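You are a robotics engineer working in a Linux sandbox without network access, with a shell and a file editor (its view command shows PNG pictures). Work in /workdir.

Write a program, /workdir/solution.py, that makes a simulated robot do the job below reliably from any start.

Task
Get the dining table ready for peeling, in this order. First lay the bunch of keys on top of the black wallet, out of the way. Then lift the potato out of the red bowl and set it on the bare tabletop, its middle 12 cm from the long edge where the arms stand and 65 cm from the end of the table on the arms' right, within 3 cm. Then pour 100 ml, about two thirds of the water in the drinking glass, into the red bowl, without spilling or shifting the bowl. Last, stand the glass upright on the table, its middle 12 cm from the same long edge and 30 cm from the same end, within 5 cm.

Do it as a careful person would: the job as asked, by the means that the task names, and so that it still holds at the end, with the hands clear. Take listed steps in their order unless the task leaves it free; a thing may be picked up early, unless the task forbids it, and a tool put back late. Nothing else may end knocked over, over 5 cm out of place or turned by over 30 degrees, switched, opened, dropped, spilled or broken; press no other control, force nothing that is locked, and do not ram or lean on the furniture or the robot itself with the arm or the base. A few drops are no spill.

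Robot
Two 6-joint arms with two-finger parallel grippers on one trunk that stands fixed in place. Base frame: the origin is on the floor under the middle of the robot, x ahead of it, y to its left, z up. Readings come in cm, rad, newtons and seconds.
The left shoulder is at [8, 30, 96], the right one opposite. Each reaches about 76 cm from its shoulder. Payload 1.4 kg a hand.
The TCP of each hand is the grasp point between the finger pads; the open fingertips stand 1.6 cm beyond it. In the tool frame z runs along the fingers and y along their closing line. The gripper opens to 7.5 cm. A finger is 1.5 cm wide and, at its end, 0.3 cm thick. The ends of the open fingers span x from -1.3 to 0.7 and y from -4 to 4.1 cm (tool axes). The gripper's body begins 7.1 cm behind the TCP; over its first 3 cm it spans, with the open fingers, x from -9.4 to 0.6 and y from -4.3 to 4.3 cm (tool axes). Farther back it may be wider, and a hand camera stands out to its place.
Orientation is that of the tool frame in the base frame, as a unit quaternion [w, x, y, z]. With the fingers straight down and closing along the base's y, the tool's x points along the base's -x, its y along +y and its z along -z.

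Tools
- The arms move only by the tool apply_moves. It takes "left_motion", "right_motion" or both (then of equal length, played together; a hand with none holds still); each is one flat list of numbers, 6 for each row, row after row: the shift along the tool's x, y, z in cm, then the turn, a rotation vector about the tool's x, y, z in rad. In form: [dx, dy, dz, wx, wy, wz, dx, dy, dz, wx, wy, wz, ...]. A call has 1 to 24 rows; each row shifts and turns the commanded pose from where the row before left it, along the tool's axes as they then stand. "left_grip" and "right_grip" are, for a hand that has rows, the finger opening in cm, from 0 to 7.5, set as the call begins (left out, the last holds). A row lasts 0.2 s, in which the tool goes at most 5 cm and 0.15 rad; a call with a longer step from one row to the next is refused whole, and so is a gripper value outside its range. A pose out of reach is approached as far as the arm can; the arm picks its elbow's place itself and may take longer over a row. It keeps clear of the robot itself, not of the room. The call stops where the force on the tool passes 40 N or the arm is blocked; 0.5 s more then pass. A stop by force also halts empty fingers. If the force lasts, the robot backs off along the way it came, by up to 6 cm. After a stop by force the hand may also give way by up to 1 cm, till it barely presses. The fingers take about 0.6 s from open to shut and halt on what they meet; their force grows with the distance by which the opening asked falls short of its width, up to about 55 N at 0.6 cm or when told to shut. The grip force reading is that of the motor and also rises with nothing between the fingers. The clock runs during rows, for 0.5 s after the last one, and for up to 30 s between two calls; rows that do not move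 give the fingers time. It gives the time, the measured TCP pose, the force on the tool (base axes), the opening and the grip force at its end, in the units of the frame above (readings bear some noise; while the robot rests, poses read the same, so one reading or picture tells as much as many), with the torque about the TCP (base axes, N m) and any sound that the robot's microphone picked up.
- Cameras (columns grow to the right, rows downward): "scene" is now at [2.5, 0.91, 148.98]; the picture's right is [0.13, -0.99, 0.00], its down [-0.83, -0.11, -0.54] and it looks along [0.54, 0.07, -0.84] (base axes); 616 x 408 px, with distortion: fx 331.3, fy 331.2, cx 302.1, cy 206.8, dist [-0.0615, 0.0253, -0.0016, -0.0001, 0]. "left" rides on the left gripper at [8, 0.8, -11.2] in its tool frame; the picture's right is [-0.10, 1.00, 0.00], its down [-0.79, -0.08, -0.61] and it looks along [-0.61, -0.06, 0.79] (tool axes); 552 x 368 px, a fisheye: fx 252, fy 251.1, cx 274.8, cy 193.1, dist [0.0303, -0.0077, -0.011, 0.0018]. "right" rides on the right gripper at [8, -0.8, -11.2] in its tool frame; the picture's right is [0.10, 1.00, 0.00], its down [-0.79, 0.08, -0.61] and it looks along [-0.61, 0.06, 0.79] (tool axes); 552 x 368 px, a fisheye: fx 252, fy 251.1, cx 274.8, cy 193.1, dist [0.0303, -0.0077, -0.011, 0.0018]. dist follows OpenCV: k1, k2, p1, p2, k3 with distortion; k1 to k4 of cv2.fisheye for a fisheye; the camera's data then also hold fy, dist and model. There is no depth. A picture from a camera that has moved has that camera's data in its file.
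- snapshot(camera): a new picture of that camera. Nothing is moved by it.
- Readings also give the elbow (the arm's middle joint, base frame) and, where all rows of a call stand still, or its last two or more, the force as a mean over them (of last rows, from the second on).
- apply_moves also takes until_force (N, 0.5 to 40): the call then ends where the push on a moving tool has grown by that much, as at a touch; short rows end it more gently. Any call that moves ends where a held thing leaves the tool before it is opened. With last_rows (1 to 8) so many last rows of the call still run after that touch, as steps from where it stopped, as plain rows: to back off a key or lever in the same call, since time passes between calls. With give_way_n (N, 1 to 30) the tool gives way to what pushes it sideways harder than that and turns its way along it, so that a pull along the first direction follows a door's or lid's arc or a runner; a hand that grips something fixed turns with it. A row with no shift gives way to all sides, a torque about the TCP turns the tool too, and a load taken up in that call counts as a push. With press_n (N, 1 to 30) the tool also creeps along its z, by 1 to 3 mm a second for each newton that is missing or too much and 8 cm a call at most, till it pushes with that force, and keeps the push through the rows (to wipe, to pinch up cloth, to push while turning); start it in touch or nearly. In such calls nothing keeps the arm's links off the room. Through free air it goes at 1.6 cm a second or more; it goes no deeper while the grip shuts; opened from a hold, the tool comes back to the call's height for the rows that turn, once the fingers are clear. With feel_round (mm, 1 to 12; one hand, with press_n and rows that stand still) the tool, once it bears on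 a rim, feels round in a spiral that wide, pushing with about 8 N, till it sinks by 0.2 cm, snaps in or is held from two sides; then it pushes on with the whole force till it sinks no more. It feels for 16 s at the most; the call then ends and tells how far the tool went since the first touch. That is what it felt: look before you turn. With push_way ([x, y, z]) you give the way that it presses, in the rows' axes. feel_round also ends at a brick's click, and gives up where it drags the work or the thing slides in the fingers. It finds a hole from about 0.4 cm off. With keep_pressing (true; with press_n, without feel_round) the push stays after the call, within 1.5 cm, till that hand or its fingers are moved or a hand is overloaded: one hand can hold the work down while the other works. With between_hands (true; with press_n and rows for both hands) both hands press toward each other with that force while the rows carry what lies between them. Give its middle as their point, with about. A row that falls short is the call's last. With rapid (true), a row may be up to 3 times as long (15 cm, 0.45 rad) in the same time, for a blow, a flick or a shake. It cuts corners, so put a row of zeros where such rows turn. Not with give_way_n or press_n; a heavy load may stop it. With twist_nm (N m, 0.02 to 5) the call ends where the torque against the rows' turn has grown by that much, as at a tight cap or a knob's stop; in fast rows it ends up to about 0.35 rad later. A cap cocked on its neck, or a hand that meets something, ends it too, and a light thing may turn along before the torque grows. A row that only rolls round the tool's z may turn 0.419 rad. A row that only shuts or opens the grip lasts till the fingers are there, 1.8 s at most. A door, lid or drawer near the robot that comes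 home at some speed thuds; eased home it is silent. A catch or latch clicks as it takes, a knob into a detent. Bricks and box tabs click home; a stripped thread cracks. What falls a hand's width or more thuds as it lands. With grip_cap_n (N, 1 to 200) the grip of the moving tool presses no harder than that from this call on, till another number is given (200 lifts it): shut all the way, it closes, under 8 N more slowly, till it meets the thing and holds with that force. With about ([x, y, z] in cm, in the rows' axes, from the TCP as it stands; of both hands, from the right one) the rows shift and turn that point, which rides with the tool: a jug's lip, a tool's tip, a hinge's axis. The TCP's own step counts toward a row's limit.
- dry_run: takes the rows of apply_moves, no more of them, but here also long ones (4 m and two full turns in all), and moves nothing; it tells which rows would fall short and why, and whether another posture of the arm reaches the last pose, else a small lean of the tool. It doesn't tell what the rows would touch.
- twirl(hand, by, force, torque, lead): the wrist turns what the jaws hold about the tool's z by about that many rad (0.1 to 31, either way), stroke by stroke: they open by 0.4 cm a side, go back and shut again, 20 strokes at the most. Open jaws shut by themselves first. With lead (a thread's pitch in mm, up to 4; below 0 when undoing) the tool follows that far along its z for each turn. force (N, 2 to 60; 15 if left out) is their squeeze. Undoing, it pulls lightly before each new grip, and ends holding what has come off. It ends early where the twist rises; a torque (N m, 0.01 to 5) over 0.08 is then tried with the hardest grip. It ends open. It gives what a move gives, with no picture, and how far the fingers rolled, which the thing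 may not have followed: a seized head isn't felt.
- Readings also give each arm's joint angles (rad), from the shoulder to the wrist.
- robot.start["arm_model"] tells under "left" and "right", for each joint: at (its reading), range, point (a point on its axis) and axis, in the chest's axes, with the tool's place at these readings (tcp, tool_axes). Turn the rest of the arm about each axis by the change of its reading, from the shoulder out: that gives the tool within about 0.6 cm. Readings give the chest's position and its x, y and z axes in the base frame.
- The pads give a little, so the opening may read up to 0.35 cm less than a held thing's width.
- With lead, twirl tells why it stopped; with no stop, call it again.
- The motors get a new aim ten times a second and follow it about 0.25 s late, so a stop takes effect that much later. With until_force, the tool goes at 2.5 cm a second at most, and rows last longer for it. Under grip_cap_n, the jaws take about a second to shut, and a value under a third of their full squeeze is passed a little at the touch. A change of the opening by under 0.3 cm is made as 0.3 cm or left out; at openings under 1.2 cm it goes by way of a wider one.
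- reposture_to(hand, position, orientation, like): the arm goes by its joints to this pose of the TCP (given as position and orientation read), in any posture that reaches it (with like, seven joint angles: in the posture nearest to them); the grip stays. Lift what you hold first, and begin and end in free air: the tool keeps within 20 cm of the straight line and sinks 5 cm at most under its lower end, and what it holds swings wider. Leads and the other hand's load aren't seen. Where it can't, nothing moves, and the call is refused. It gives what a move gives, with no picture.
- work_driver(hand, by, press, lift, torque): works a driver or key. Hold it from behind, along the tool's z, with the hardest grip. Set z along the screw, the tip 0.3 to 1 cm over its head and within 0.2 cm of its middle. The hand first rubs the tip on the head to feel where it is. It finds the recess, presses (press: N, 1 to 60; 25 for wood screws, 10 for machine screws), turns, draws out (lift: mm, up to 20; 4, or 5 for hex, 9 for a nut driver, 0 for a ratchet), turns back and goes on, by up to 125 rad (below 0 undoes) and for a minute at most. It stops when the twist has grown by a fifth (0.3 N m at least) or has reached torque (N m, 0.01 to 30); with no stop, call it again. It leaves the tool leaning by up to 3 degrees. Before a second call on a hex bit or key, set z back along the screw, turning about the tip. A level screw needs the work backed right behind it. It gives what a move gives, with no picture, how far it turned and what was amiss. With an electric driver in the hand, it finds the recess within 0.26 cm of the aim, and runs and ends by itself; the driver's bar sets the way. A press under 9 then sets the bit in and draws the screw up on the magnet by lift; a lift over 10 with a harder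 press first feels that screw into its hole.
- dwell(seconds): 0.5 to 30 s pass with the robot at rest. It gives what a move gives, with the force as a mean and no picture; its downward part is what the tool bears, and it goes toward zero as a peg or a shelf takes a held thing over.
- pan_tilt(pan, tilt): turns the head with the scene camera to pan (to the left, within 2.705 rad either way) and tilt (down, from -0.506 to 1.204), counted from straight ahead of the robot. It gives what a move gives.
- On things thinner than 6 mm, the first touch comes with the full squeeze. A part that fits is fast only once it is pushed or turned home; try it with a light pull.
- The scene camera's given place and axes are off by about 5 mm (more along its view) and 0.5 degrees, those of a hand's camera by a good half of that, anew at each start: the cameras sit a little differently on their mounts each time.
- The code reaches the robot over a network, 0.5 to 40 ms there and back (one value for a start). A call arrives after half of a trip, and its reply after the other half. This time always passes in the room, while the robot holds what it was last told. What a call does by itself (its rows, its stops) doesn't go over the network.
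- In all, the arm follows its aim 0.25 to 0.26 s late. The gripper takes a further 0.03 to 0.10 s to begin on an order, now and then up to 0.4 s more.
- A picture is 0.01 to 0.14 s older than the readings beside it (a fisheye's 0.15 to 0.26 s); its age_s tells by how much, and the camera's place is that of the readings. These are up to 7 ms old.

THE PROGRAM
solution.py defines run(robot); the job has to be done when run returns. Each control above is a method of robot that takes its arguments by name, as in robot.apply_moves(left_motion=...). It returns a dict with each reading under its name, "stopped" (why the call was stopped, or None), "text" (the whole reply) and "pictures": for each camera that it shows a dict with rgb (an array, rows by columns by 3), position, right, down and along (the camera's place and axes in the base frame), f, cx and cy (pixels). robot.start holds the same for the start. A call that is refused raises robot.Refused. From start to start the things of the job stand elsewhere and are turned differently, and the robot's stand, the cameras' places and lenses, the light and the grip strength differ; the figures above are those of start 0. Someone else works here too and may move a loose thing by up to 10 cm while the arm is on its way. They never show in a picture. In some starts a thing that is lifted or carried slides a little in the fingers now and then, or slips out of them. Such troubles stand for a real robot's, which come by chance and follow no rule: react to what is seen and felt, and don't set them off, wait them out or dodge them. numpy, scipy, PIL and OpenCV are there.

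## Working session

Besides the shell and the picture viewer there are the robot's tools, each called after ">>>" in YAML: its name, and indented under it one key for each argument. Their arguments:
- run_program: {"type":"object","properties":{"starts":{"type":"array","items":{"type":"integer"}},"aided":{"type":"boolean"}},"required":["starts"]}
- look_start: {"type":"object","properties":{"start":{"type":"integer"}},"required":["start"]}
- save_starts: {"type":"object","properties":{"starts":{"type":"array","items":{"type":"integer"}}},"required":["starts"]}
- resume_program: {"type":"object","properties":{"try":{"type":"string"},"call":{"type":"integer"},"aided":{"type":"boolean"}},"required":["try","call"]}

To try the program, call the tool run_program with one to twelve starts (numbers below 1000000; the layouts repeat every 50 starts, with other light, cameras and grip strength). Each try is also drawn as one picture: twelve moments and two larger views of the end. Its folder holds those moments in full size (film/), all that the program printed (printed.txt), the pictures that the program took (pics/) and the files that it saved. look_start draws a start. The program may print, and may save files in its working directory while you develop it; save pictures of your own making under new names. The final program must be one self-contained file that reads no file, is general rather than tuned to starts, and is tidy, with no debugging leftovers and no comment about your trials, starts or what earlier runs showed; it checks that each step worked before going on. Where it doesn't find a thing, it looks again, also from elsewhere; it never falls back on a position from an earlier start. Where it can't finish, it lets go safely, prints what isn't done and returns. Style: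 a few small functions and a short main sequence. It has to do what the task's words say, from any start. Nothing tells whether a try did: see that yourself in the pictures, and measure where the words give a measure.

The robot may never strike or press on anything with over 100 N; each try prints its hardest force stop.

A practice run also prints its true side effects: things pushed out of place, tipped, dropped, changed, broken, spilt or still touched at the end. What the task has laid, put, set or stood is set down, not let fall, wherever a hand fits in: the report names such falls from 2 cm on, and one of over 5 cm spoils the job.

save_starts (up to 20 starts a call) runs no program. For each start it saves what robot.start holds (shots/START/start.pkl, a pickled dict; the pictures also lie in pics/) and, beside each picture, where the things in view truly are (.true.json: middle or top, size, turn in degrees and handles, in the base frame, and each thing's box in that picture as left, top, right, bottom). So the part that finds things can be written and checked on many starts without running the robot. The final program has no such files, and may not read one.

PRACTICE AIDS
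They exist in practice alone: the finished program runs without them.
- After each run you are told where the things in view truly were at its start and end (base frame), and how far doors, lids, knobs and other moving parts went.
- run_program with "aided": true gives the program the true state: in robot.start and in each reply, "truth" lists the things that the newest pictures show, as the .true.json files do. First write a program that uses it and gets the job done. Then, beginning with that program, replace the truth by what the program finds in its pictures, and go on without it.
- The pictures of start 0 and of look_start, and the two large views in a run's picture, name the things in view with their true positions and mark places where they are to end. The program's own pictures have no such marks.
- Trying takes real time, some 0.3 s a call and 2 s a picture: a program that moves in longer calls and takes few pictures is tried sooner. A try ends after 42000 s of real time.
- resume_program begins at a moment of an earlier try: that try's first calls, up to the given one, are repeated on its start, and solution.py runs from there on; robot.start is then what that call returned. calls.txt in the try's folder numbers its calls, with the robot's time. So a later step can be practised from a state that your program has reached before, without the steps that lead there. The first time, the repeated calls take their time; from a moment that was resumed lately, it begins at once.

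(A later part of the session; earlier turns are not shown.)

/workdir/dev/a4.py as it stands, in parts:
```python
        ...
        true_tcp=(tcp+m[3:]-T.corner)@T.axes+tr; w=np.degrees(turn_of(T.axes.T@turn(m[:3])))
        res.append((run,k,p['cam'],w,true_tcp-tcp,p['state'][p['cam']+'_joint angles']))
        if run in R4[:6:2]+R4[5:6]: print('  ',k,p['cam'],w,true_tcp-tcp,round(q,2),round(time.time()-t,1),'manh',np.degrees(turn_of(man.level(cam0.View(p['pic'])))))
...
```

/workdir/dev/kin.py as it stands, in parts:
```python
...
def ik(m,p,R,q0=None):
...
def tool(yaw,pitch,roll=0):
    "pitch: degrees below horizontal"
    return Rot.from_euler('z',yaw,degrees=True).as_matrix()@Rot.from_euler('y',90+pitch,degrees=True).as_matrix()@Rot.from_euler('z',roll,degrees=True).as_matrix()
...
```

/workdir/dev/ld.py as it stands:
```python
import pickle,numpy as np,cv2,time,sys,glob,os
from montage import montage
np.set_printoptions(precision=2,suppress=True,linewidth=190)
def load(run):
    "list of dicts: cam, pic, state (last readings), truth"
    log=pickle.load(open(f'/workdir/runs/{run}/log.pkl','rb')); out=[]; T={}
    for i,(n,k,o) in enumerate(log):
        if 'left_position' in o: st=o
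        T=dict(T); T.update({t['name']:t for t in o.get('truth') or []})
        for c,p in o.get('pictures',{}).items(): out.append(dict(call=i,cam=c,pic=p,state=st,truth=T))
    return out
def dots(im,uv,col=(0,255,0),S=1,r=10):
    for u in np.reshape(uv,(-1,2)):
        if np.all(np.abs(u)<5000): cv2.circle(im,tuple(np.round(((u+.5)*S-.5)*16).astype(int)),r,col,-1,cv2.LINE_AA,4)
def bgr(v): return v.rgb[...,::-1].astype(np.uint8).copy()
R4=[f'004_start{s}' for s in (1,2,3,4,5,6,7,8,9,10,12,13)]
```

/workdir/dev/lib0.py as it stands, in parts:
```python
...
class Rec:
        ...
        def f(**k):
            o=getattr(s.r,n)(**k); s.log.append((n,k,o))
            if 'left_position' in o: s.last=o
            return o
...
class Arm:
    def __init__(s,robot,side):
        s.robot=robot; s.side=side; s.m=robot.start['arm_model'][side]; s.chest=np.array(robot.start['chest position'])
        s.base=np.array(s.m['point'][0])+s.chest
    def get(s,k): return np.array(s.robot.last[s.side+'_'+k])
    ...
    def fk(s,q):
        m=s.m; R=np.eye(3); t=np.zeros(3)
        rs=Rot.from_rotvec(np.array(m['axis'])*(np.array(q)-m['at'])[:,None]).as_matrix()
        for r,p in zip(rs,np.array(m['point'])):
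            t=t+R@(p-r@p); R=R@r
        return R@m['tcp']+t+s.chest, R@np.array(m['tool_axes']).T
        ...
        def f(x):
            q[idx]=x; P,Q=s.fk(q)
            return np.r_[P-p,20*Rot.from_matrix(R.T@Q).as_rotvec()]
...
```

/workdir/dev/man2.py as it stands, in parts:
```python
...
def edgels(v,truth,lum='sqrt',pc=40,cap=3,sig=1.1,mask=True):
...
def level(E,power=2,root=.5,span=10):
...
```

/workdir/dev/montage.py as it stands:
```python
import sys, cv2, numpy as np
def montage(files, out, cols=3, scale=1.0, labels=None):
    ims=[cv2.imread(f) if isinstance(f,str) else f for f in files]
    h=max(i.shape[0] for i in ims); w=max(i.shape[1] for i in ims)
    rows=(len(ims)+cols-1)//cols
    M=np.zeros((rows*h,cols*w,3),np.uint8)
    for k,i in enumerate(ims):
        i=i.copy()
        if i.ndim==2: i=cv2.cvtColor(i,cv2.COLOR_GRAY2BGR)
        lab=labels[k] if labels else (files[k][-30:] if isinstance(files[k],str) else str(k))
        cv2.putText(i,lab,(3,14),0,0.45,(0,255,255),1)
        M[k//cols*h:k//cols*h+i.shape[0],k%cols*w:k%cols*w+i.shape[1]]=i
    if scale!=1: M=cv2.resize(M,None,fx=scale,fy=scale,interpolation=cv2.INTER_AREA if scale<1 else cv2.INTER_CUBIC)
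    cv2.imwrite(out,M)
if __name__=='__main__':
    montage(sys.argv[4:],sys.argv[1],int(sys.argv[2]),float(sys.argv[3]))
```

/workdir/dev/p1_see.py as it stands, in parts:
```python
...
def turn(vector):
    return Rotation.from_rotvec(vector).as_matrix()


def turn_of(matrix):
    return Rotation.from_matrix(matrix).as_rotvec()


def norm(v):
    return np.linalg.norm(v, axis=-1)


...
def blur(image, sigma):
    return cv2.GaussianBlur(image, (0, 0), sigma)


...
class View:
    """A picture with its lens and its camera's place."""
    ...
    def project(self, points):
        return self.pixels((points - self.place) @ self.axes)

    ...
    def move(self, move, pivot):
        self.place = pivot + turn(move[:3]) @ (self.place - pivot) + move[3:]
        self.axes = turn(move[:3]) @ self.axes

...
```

```bash
cd /workdir/dev; cat > a7.py <<'E'
from man2 import *; import kin
from scipy.optimize import least_squares
out={}
for run in R4:
    P=load(run); out[run]=[(k,p['cam'],level(edgels(cam0.View(p['pic']),P[-1]['truth'],cap=5),root=1),p['state'][p['cam']+'_joint angles']) for k,p in enumerate(P) if p['cam']!='scene']
    for side in ('right','left'):
        m=P[0]['state']['arm_model'][side]; D=[d for d in out[run] if d[1]==side]
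        def res(x):
            r=[]
            for k,c,w,q in D:
                R0=kin.fk(m,q)[1]; R1=kin.fk(m,np.array(q)+np.radians([x[0],0,0,0,x[1],x[2],x[3]]))[1]@Rot.from_rotvec([x[4],x[5],0],degrees=True).as_matrix()
                r.append(Rot.from_matrix(R1@R0.T).as_rotvec(degrees=True)-w)
            return np.r_[np.ravel(r),x[4:]*.5,x[0]*.1]
        s=least_squares(res,np.zeros(6),loss='soft_l1',f_scale=.3)
        print(run,side,s.x,'res',np.linalg.norm(s.fun[:-3].reshape(-1,3),axis=1))
        if side=='right' and run in R4[:6:2]: print(s.fun[:-3].reshape(-1,3).T)
pickle.dump(out,open('man.pkl','wb'))
E
python3 a7.py
```

```text
004_start1 right [-0.99 -3.74 -1.79  2.01  0.05 -0.27] res [0.27 0.41 0.71 0.57 0.27 0.09 0.33 0.14 0.17]
[[-0.07  0.16  0.29  0.04  0.05  0.02 -0.24 -0.07 -0.12]
 [ 0.16 -0.11  0.15 -0.3  -0.23  0.08  0.23  0.05  0.07]
 [-0.2   0.36  0.63 -0.48 -0.13  0.03  0.02  0.11 -0.1 ]]
004_start1 left [-1.02  0.82 -1.78 -3.03  0.01 -0.02] res [0.35 0.12 0.61 0.37 1.23]
004_start2 right [-0.33 -1.91 -0.6   4.99  0.06  0.1 ] res [0.19 0.28 0.19 0.09 0.24 0.12 0.5  0.21 0.71]
004_start2 left [ 0.18  0.76  0.16 -2.92 -0.   -0.01] res [0.61 0.11 0.15 0.06 0.19]
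004_start3 right [-1.29  4.66 -2.33  1.39  0.39 -0.33] res [0.52 0.61 0.36 0.58 0.14 0.18 0.21 0.33 0.43]
[[-0.15  0.3   0.31  0.03 -0.01  0.14 -0.13 -0.24 -0.33]
 [ 0.48  0.4   0.1  -0.06 -0.06  0.02 -0.15 -0.1   0.01]
 [-0.13  0.35  0.16 -0.58  0.13 -0.12  0.06  0.21 -0.28]]
004_start3 left [-0.21 -1.33  0.17 -0.49 -0.02  0.02] res [0.94 0.08 0.58 0.49 3.63]
004_start4 right [-0.34 -1.69  0.11 -1.94  0.17 -0.25] res [0.18 1.46 0.46 0.48 0.14 0.07 0.21 0.47 0.34]
004_start4 left [-0.71  2.13  0.13 -2.15  0.01 -0.  ] res [0.43 0.3  0.32 0.27 0.38]
004_start5 right [-0.53  2.12 -1.34  2.33 -0.35 -0.13] res [0.4  0.16 0.32 0.37 0.14 0.14 0.21 0.18 0.3 ]
[[-0.11  0.13  0.15  0.03  0.03 -0.08 -0.07  0.   -0.14]
 [ 0.38 -0.04  0.06 -0.14  0.07 -0.09 -0.08  0.1  -0.06]
 [-0.07 -0.08  0.28 -0.35 -0.12  0.07  0.19 -0.15  0.26]]
004_start5 left [-0.55  2.3  -1.15 -1.61  0.01  0.  ] res [0.53 0.39 0.11 0.16 0.18]
004_start6 right [-0.18  2.35  0.8   6.31 -0.14 -0.29] res [0.55 0.59 0.24 0.44 0.09 0.11 0.27 0.3  0.61]
004_start6 left [-0.73  4.62 -2.03 -8.68  0.   -0.01] res [0.97 0.1  0.41 1.1  0.21]
004_start7 right [-0.15 -6.92 -0.59  1.27  0.26  0.01] res [0.32 0.31 0.67 0.2  0.1  0.12 0.28 0.45 0.41]
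004_start7 left [-0.37  2.    2.36 -1.8  -0.01  0.03] res [0.53 0.23 0.5  0.4  0.41]
004_start8 right [-0.7  -0.22 -0.84  0.02 -0.25 -0.22] res [0.34 1.3  3.84 0.36 0.18 0.17 0.28 0.33 0.29]
004_start8 left [-0.24  0.71  1.1   8.38 -0.01  0.03] res [0.68 0.25 0.28 0.25 0.46]
004_start9 right [-0.89  1.71 -1.77 -2.11  0.28 -0.01] res [0.12 0.71 0.85 0.21 0.11 0.16 0.22 0.48 0.44]
004_start9 left [ 0.37  1.37  0.62 -4.03  0.01  0.01] res [0.49 0.05 0.57 0.08 0.25]
004_start10 right [-0.34 -1.03  0.78 -2.37 -0.02  0.15] res [0.16 0.71 0.65 0.54 0.09 0.04 0.49 0.29 0.29]
004_start10 left [-0.2   1.26  0.94  1.27 -0.    0.01] res [0.4  0.2  0.34 0.53 0.4 ]
004_start12 right [-0.02 -6.66  1.35 -3.14 -0.05 -0.17] res [0.62 0.4  0.32 0.18 0.09 0.13 0.47 0.35 0.83]
004_start12 left [-0.7   3.86 -0.42  1.61  0.   -0.01] res [0.5  0.17 0.54 0.53 6.18]
004_start13 right [-0.1  -4.35  0.25  2.69  0.18 -0.09] res [0.31 0.9  0.57 0.33 0.31 0.26 0.62 0.55 0.52]
004_start13 left [-0.39  0.77 -0.64 -1.34  0.01 -0.01] res [0.8  0.32 0.1  0.09 0.21]
```

```bash
cd /workdir/dev
cat > a8.py <<'E'
from ld import *; from p1_see import *
ims=[];f=[];h=[];hf=[]
for run in R4:
    P=load(run); v=View(P[4]['pic']); u=v.project(np.array(P[6]['truth']['glass']['centre'])).astype(int)
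    c=v.rgb[u[1]-30:u[1]+30,u[0]-25:u[0]+25]
    def ft(c):
        L=np.log(blur(c,.8)+10); g=L[...,1]-L[...,0]; return np.clip(160+g*500,0,255).astype(np.uint8)
    up=lambda a:cv2.resize(a,(160,192),interpolation=cv2.INTER_CUBIC)
    ims.append(up(c[...,::-1].astype(np.uint8))); f.append(up(ft(c)))
    c=View(P[20]['pic']).rgb[20:212,195:355][::-1,::-1]; h.append(c[...,::-1].astype(np.uint8)); hf.append(ft(c))
montage(ims+f+h+hf,'../pics/m1.png',12)
E
python3 a8.py
```

```text
(no output)
```

View /workdir/pics/m1.png

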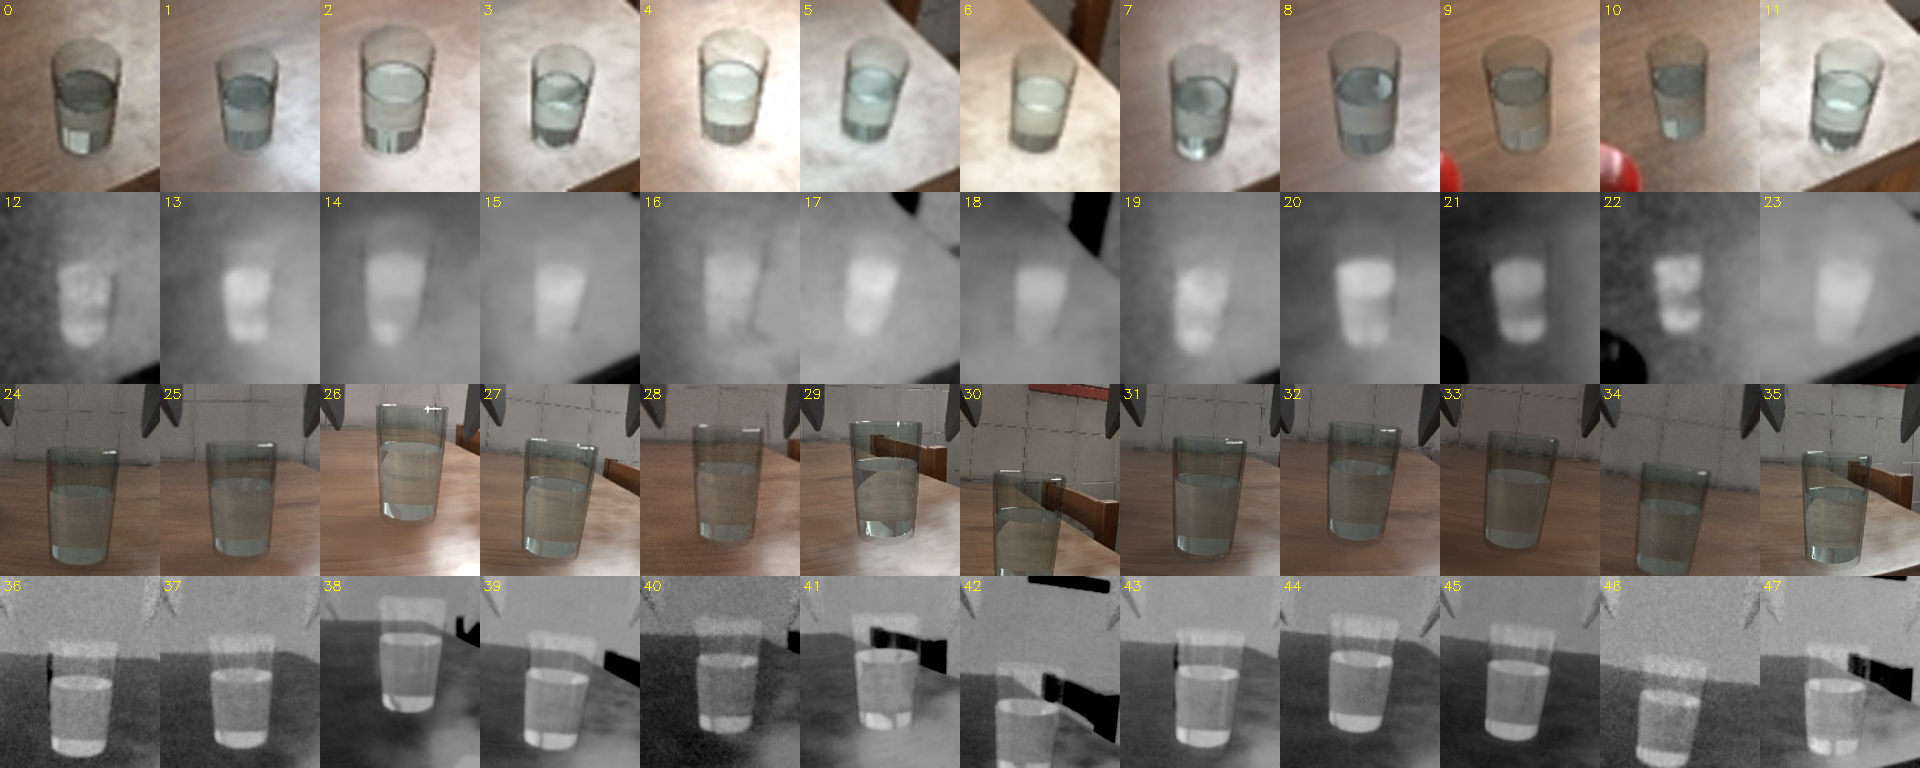

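```bash
cd /workdir/dev; cat > off.py <<'E'
"offline helper: views with orientation corrected by the fitted joint offsets"
from ld import *; from p1_see import *; import kin
MAN=pickle.load(open('/workdir/dev/man.pkl','rb'))
def offsets(run,side,m):
    D=[d for d in MAN[run] if d[1]==side]
    ex=lambda x:np.radians([x[0],0,0,0,x[1],x[2],x[3]])
    def res(x): return np.r_[np.ravel([np.degrees(turn_of(kin.fk(m,q+ex(x))[1]@kin.fk(m,q)[1].T))-w for k,c,w,q in D]),x[0]*.5]
    return ex(least_squares(res,np.zeros(4),loss='soft_l1',f_scale=.3).x)
def views(run):
    P=load(run); M=P[0]['state']['arm_model']; O={s:offsets(run,s,M[s]) for s in M}
    for p in P:
        v=p['view']=View(p['pic']); s=p['cam']
        if s!='scene':
            q=np.array(p['state'][s+'_joint angles']); a,A,_=kin.fk(M[s],q); b,B,_=kin.fk(M[s],q+O[s])
            v.move(np.r_[turn_of(B@A.T),0,0,0],np.array(p['state'][s+'_position'])); p['shift']=b-a; p['off']=np.degrees(O[s])
            cv2.fillPoly(v.clear,[np.array([(205,148),(225,148),(228,270),(322,270),(325,148),(355,148),(455,250),(455,300),(400,368),(150,368),(105,265)])],0)
    return P
E
cat > a9.py <<'E'
from off import *
ims=[]
for run,ks in (('004_start6',(19,20,21)),('004_start10',(21,))):
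  P=views(run)
  for k in ks:
    v=P[k]['view']; v.place+=P[k]['shift']; c=np.array(P[k]['truth']['glass']['centre']); c[2]=79; d=c-v.place; s=np.cross(d,UP); s/=norm(s)
    z,u=np.mgrid[14:-3:-.025,-6:6:.025]; im=cv2.remap(bgr(v),v.project(c+u[...,None]*s+z[...,None]*UP),None,cv2.INTER_CUBIC); im=np.clip(im*1.6,0,255).astype(np.uint8)
    im[::40,::8]=255; im[::8,::40]=255; ims.append(im); print(v.place-c)
montage(ims,'../pics/m1.png',4)
ims=[]
for run in R4:
    if run=='004_start5': continue
    P=views(run); v=P[7]['view']; v.place+=P[7]['shift']; t=P[6]['truth']['bunch of keys']; A=turn(np.radians(t['yaw'])*UP)
    x,y=np.mgrid[6:-6:-.04,6:-6:-.04]; im=cv2.remap(bgr(v),v.project(np.array(t['centre'])+xyz(x,y,0.1)@A.T),None,cv2.INTER_CUBIC); im=np.clip(im*1.5,0,255).astype(np.uint8)
    im[::25,::5]=200; im[::5,::25]=200; im[150]=im[:,150]=255; ims.append(im)
montage(ims,'../pics/m2.png',6)
E
python3 a9.py
```

```text
[-23.66  11.36  18.88]
[-21.49  10.27  12.49]
[-19.81   9.74   7.22]
[-21.32  -1.61   7.57]
```

View /workdir/pics/m1.png

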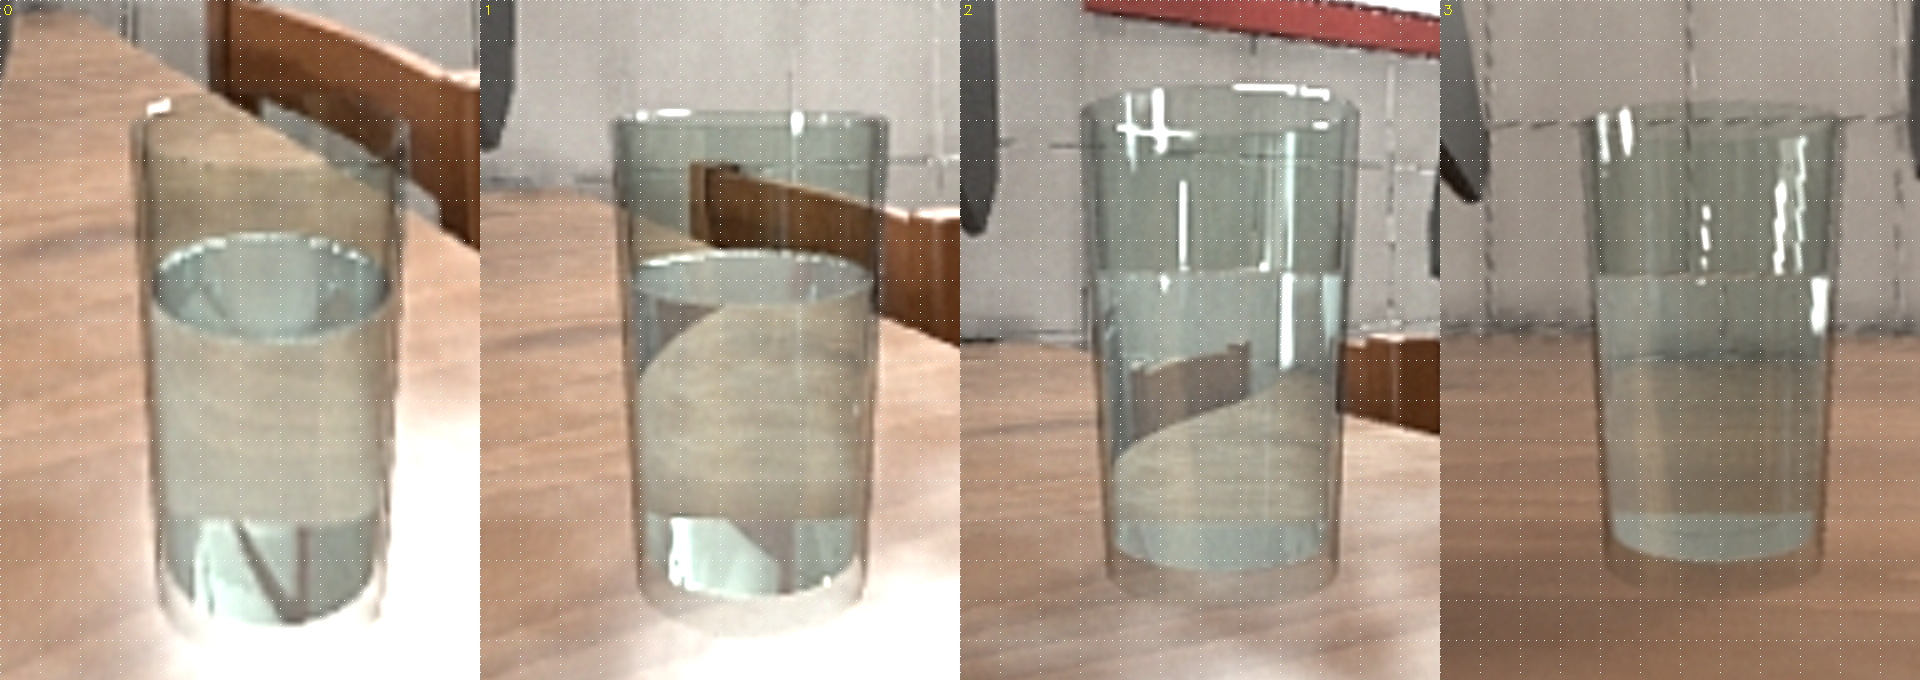

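View /workdir/pics/m2.png

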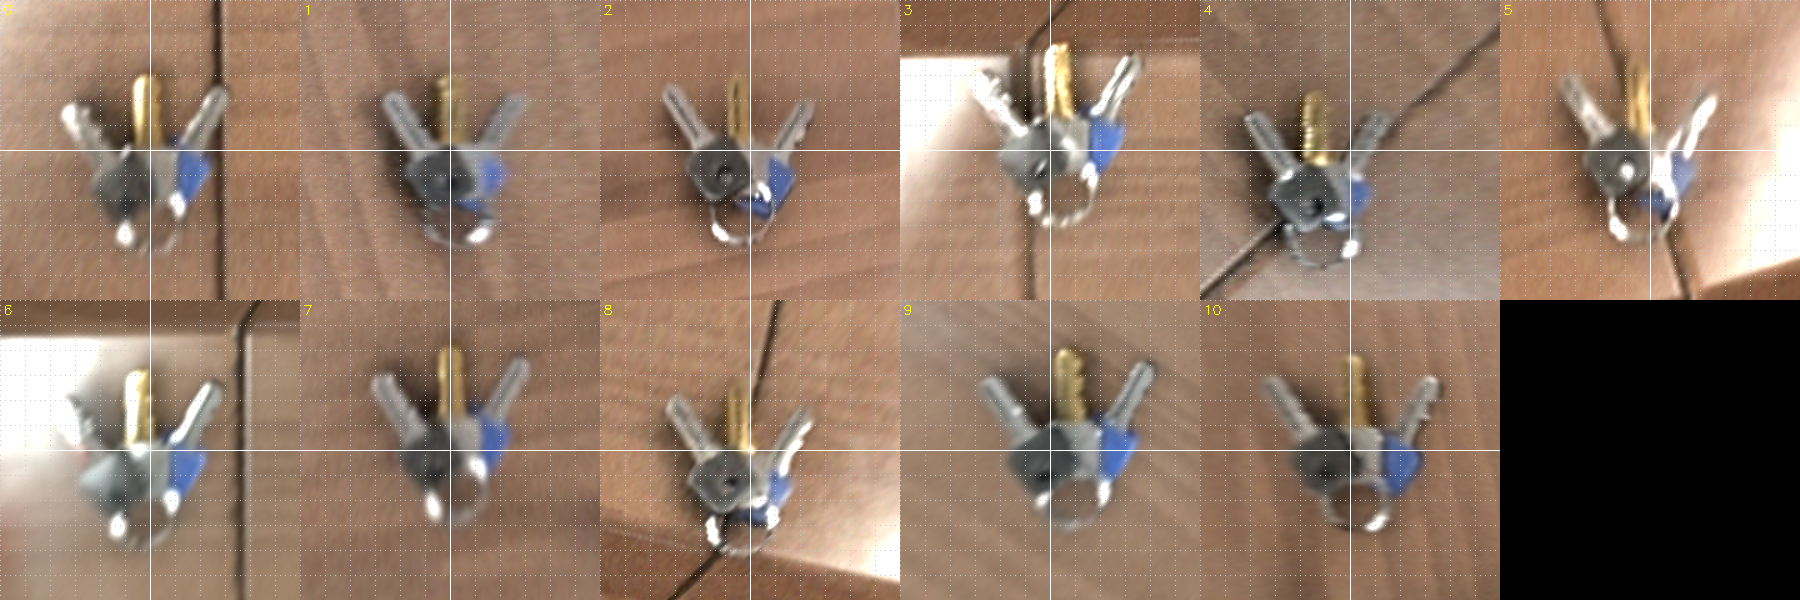

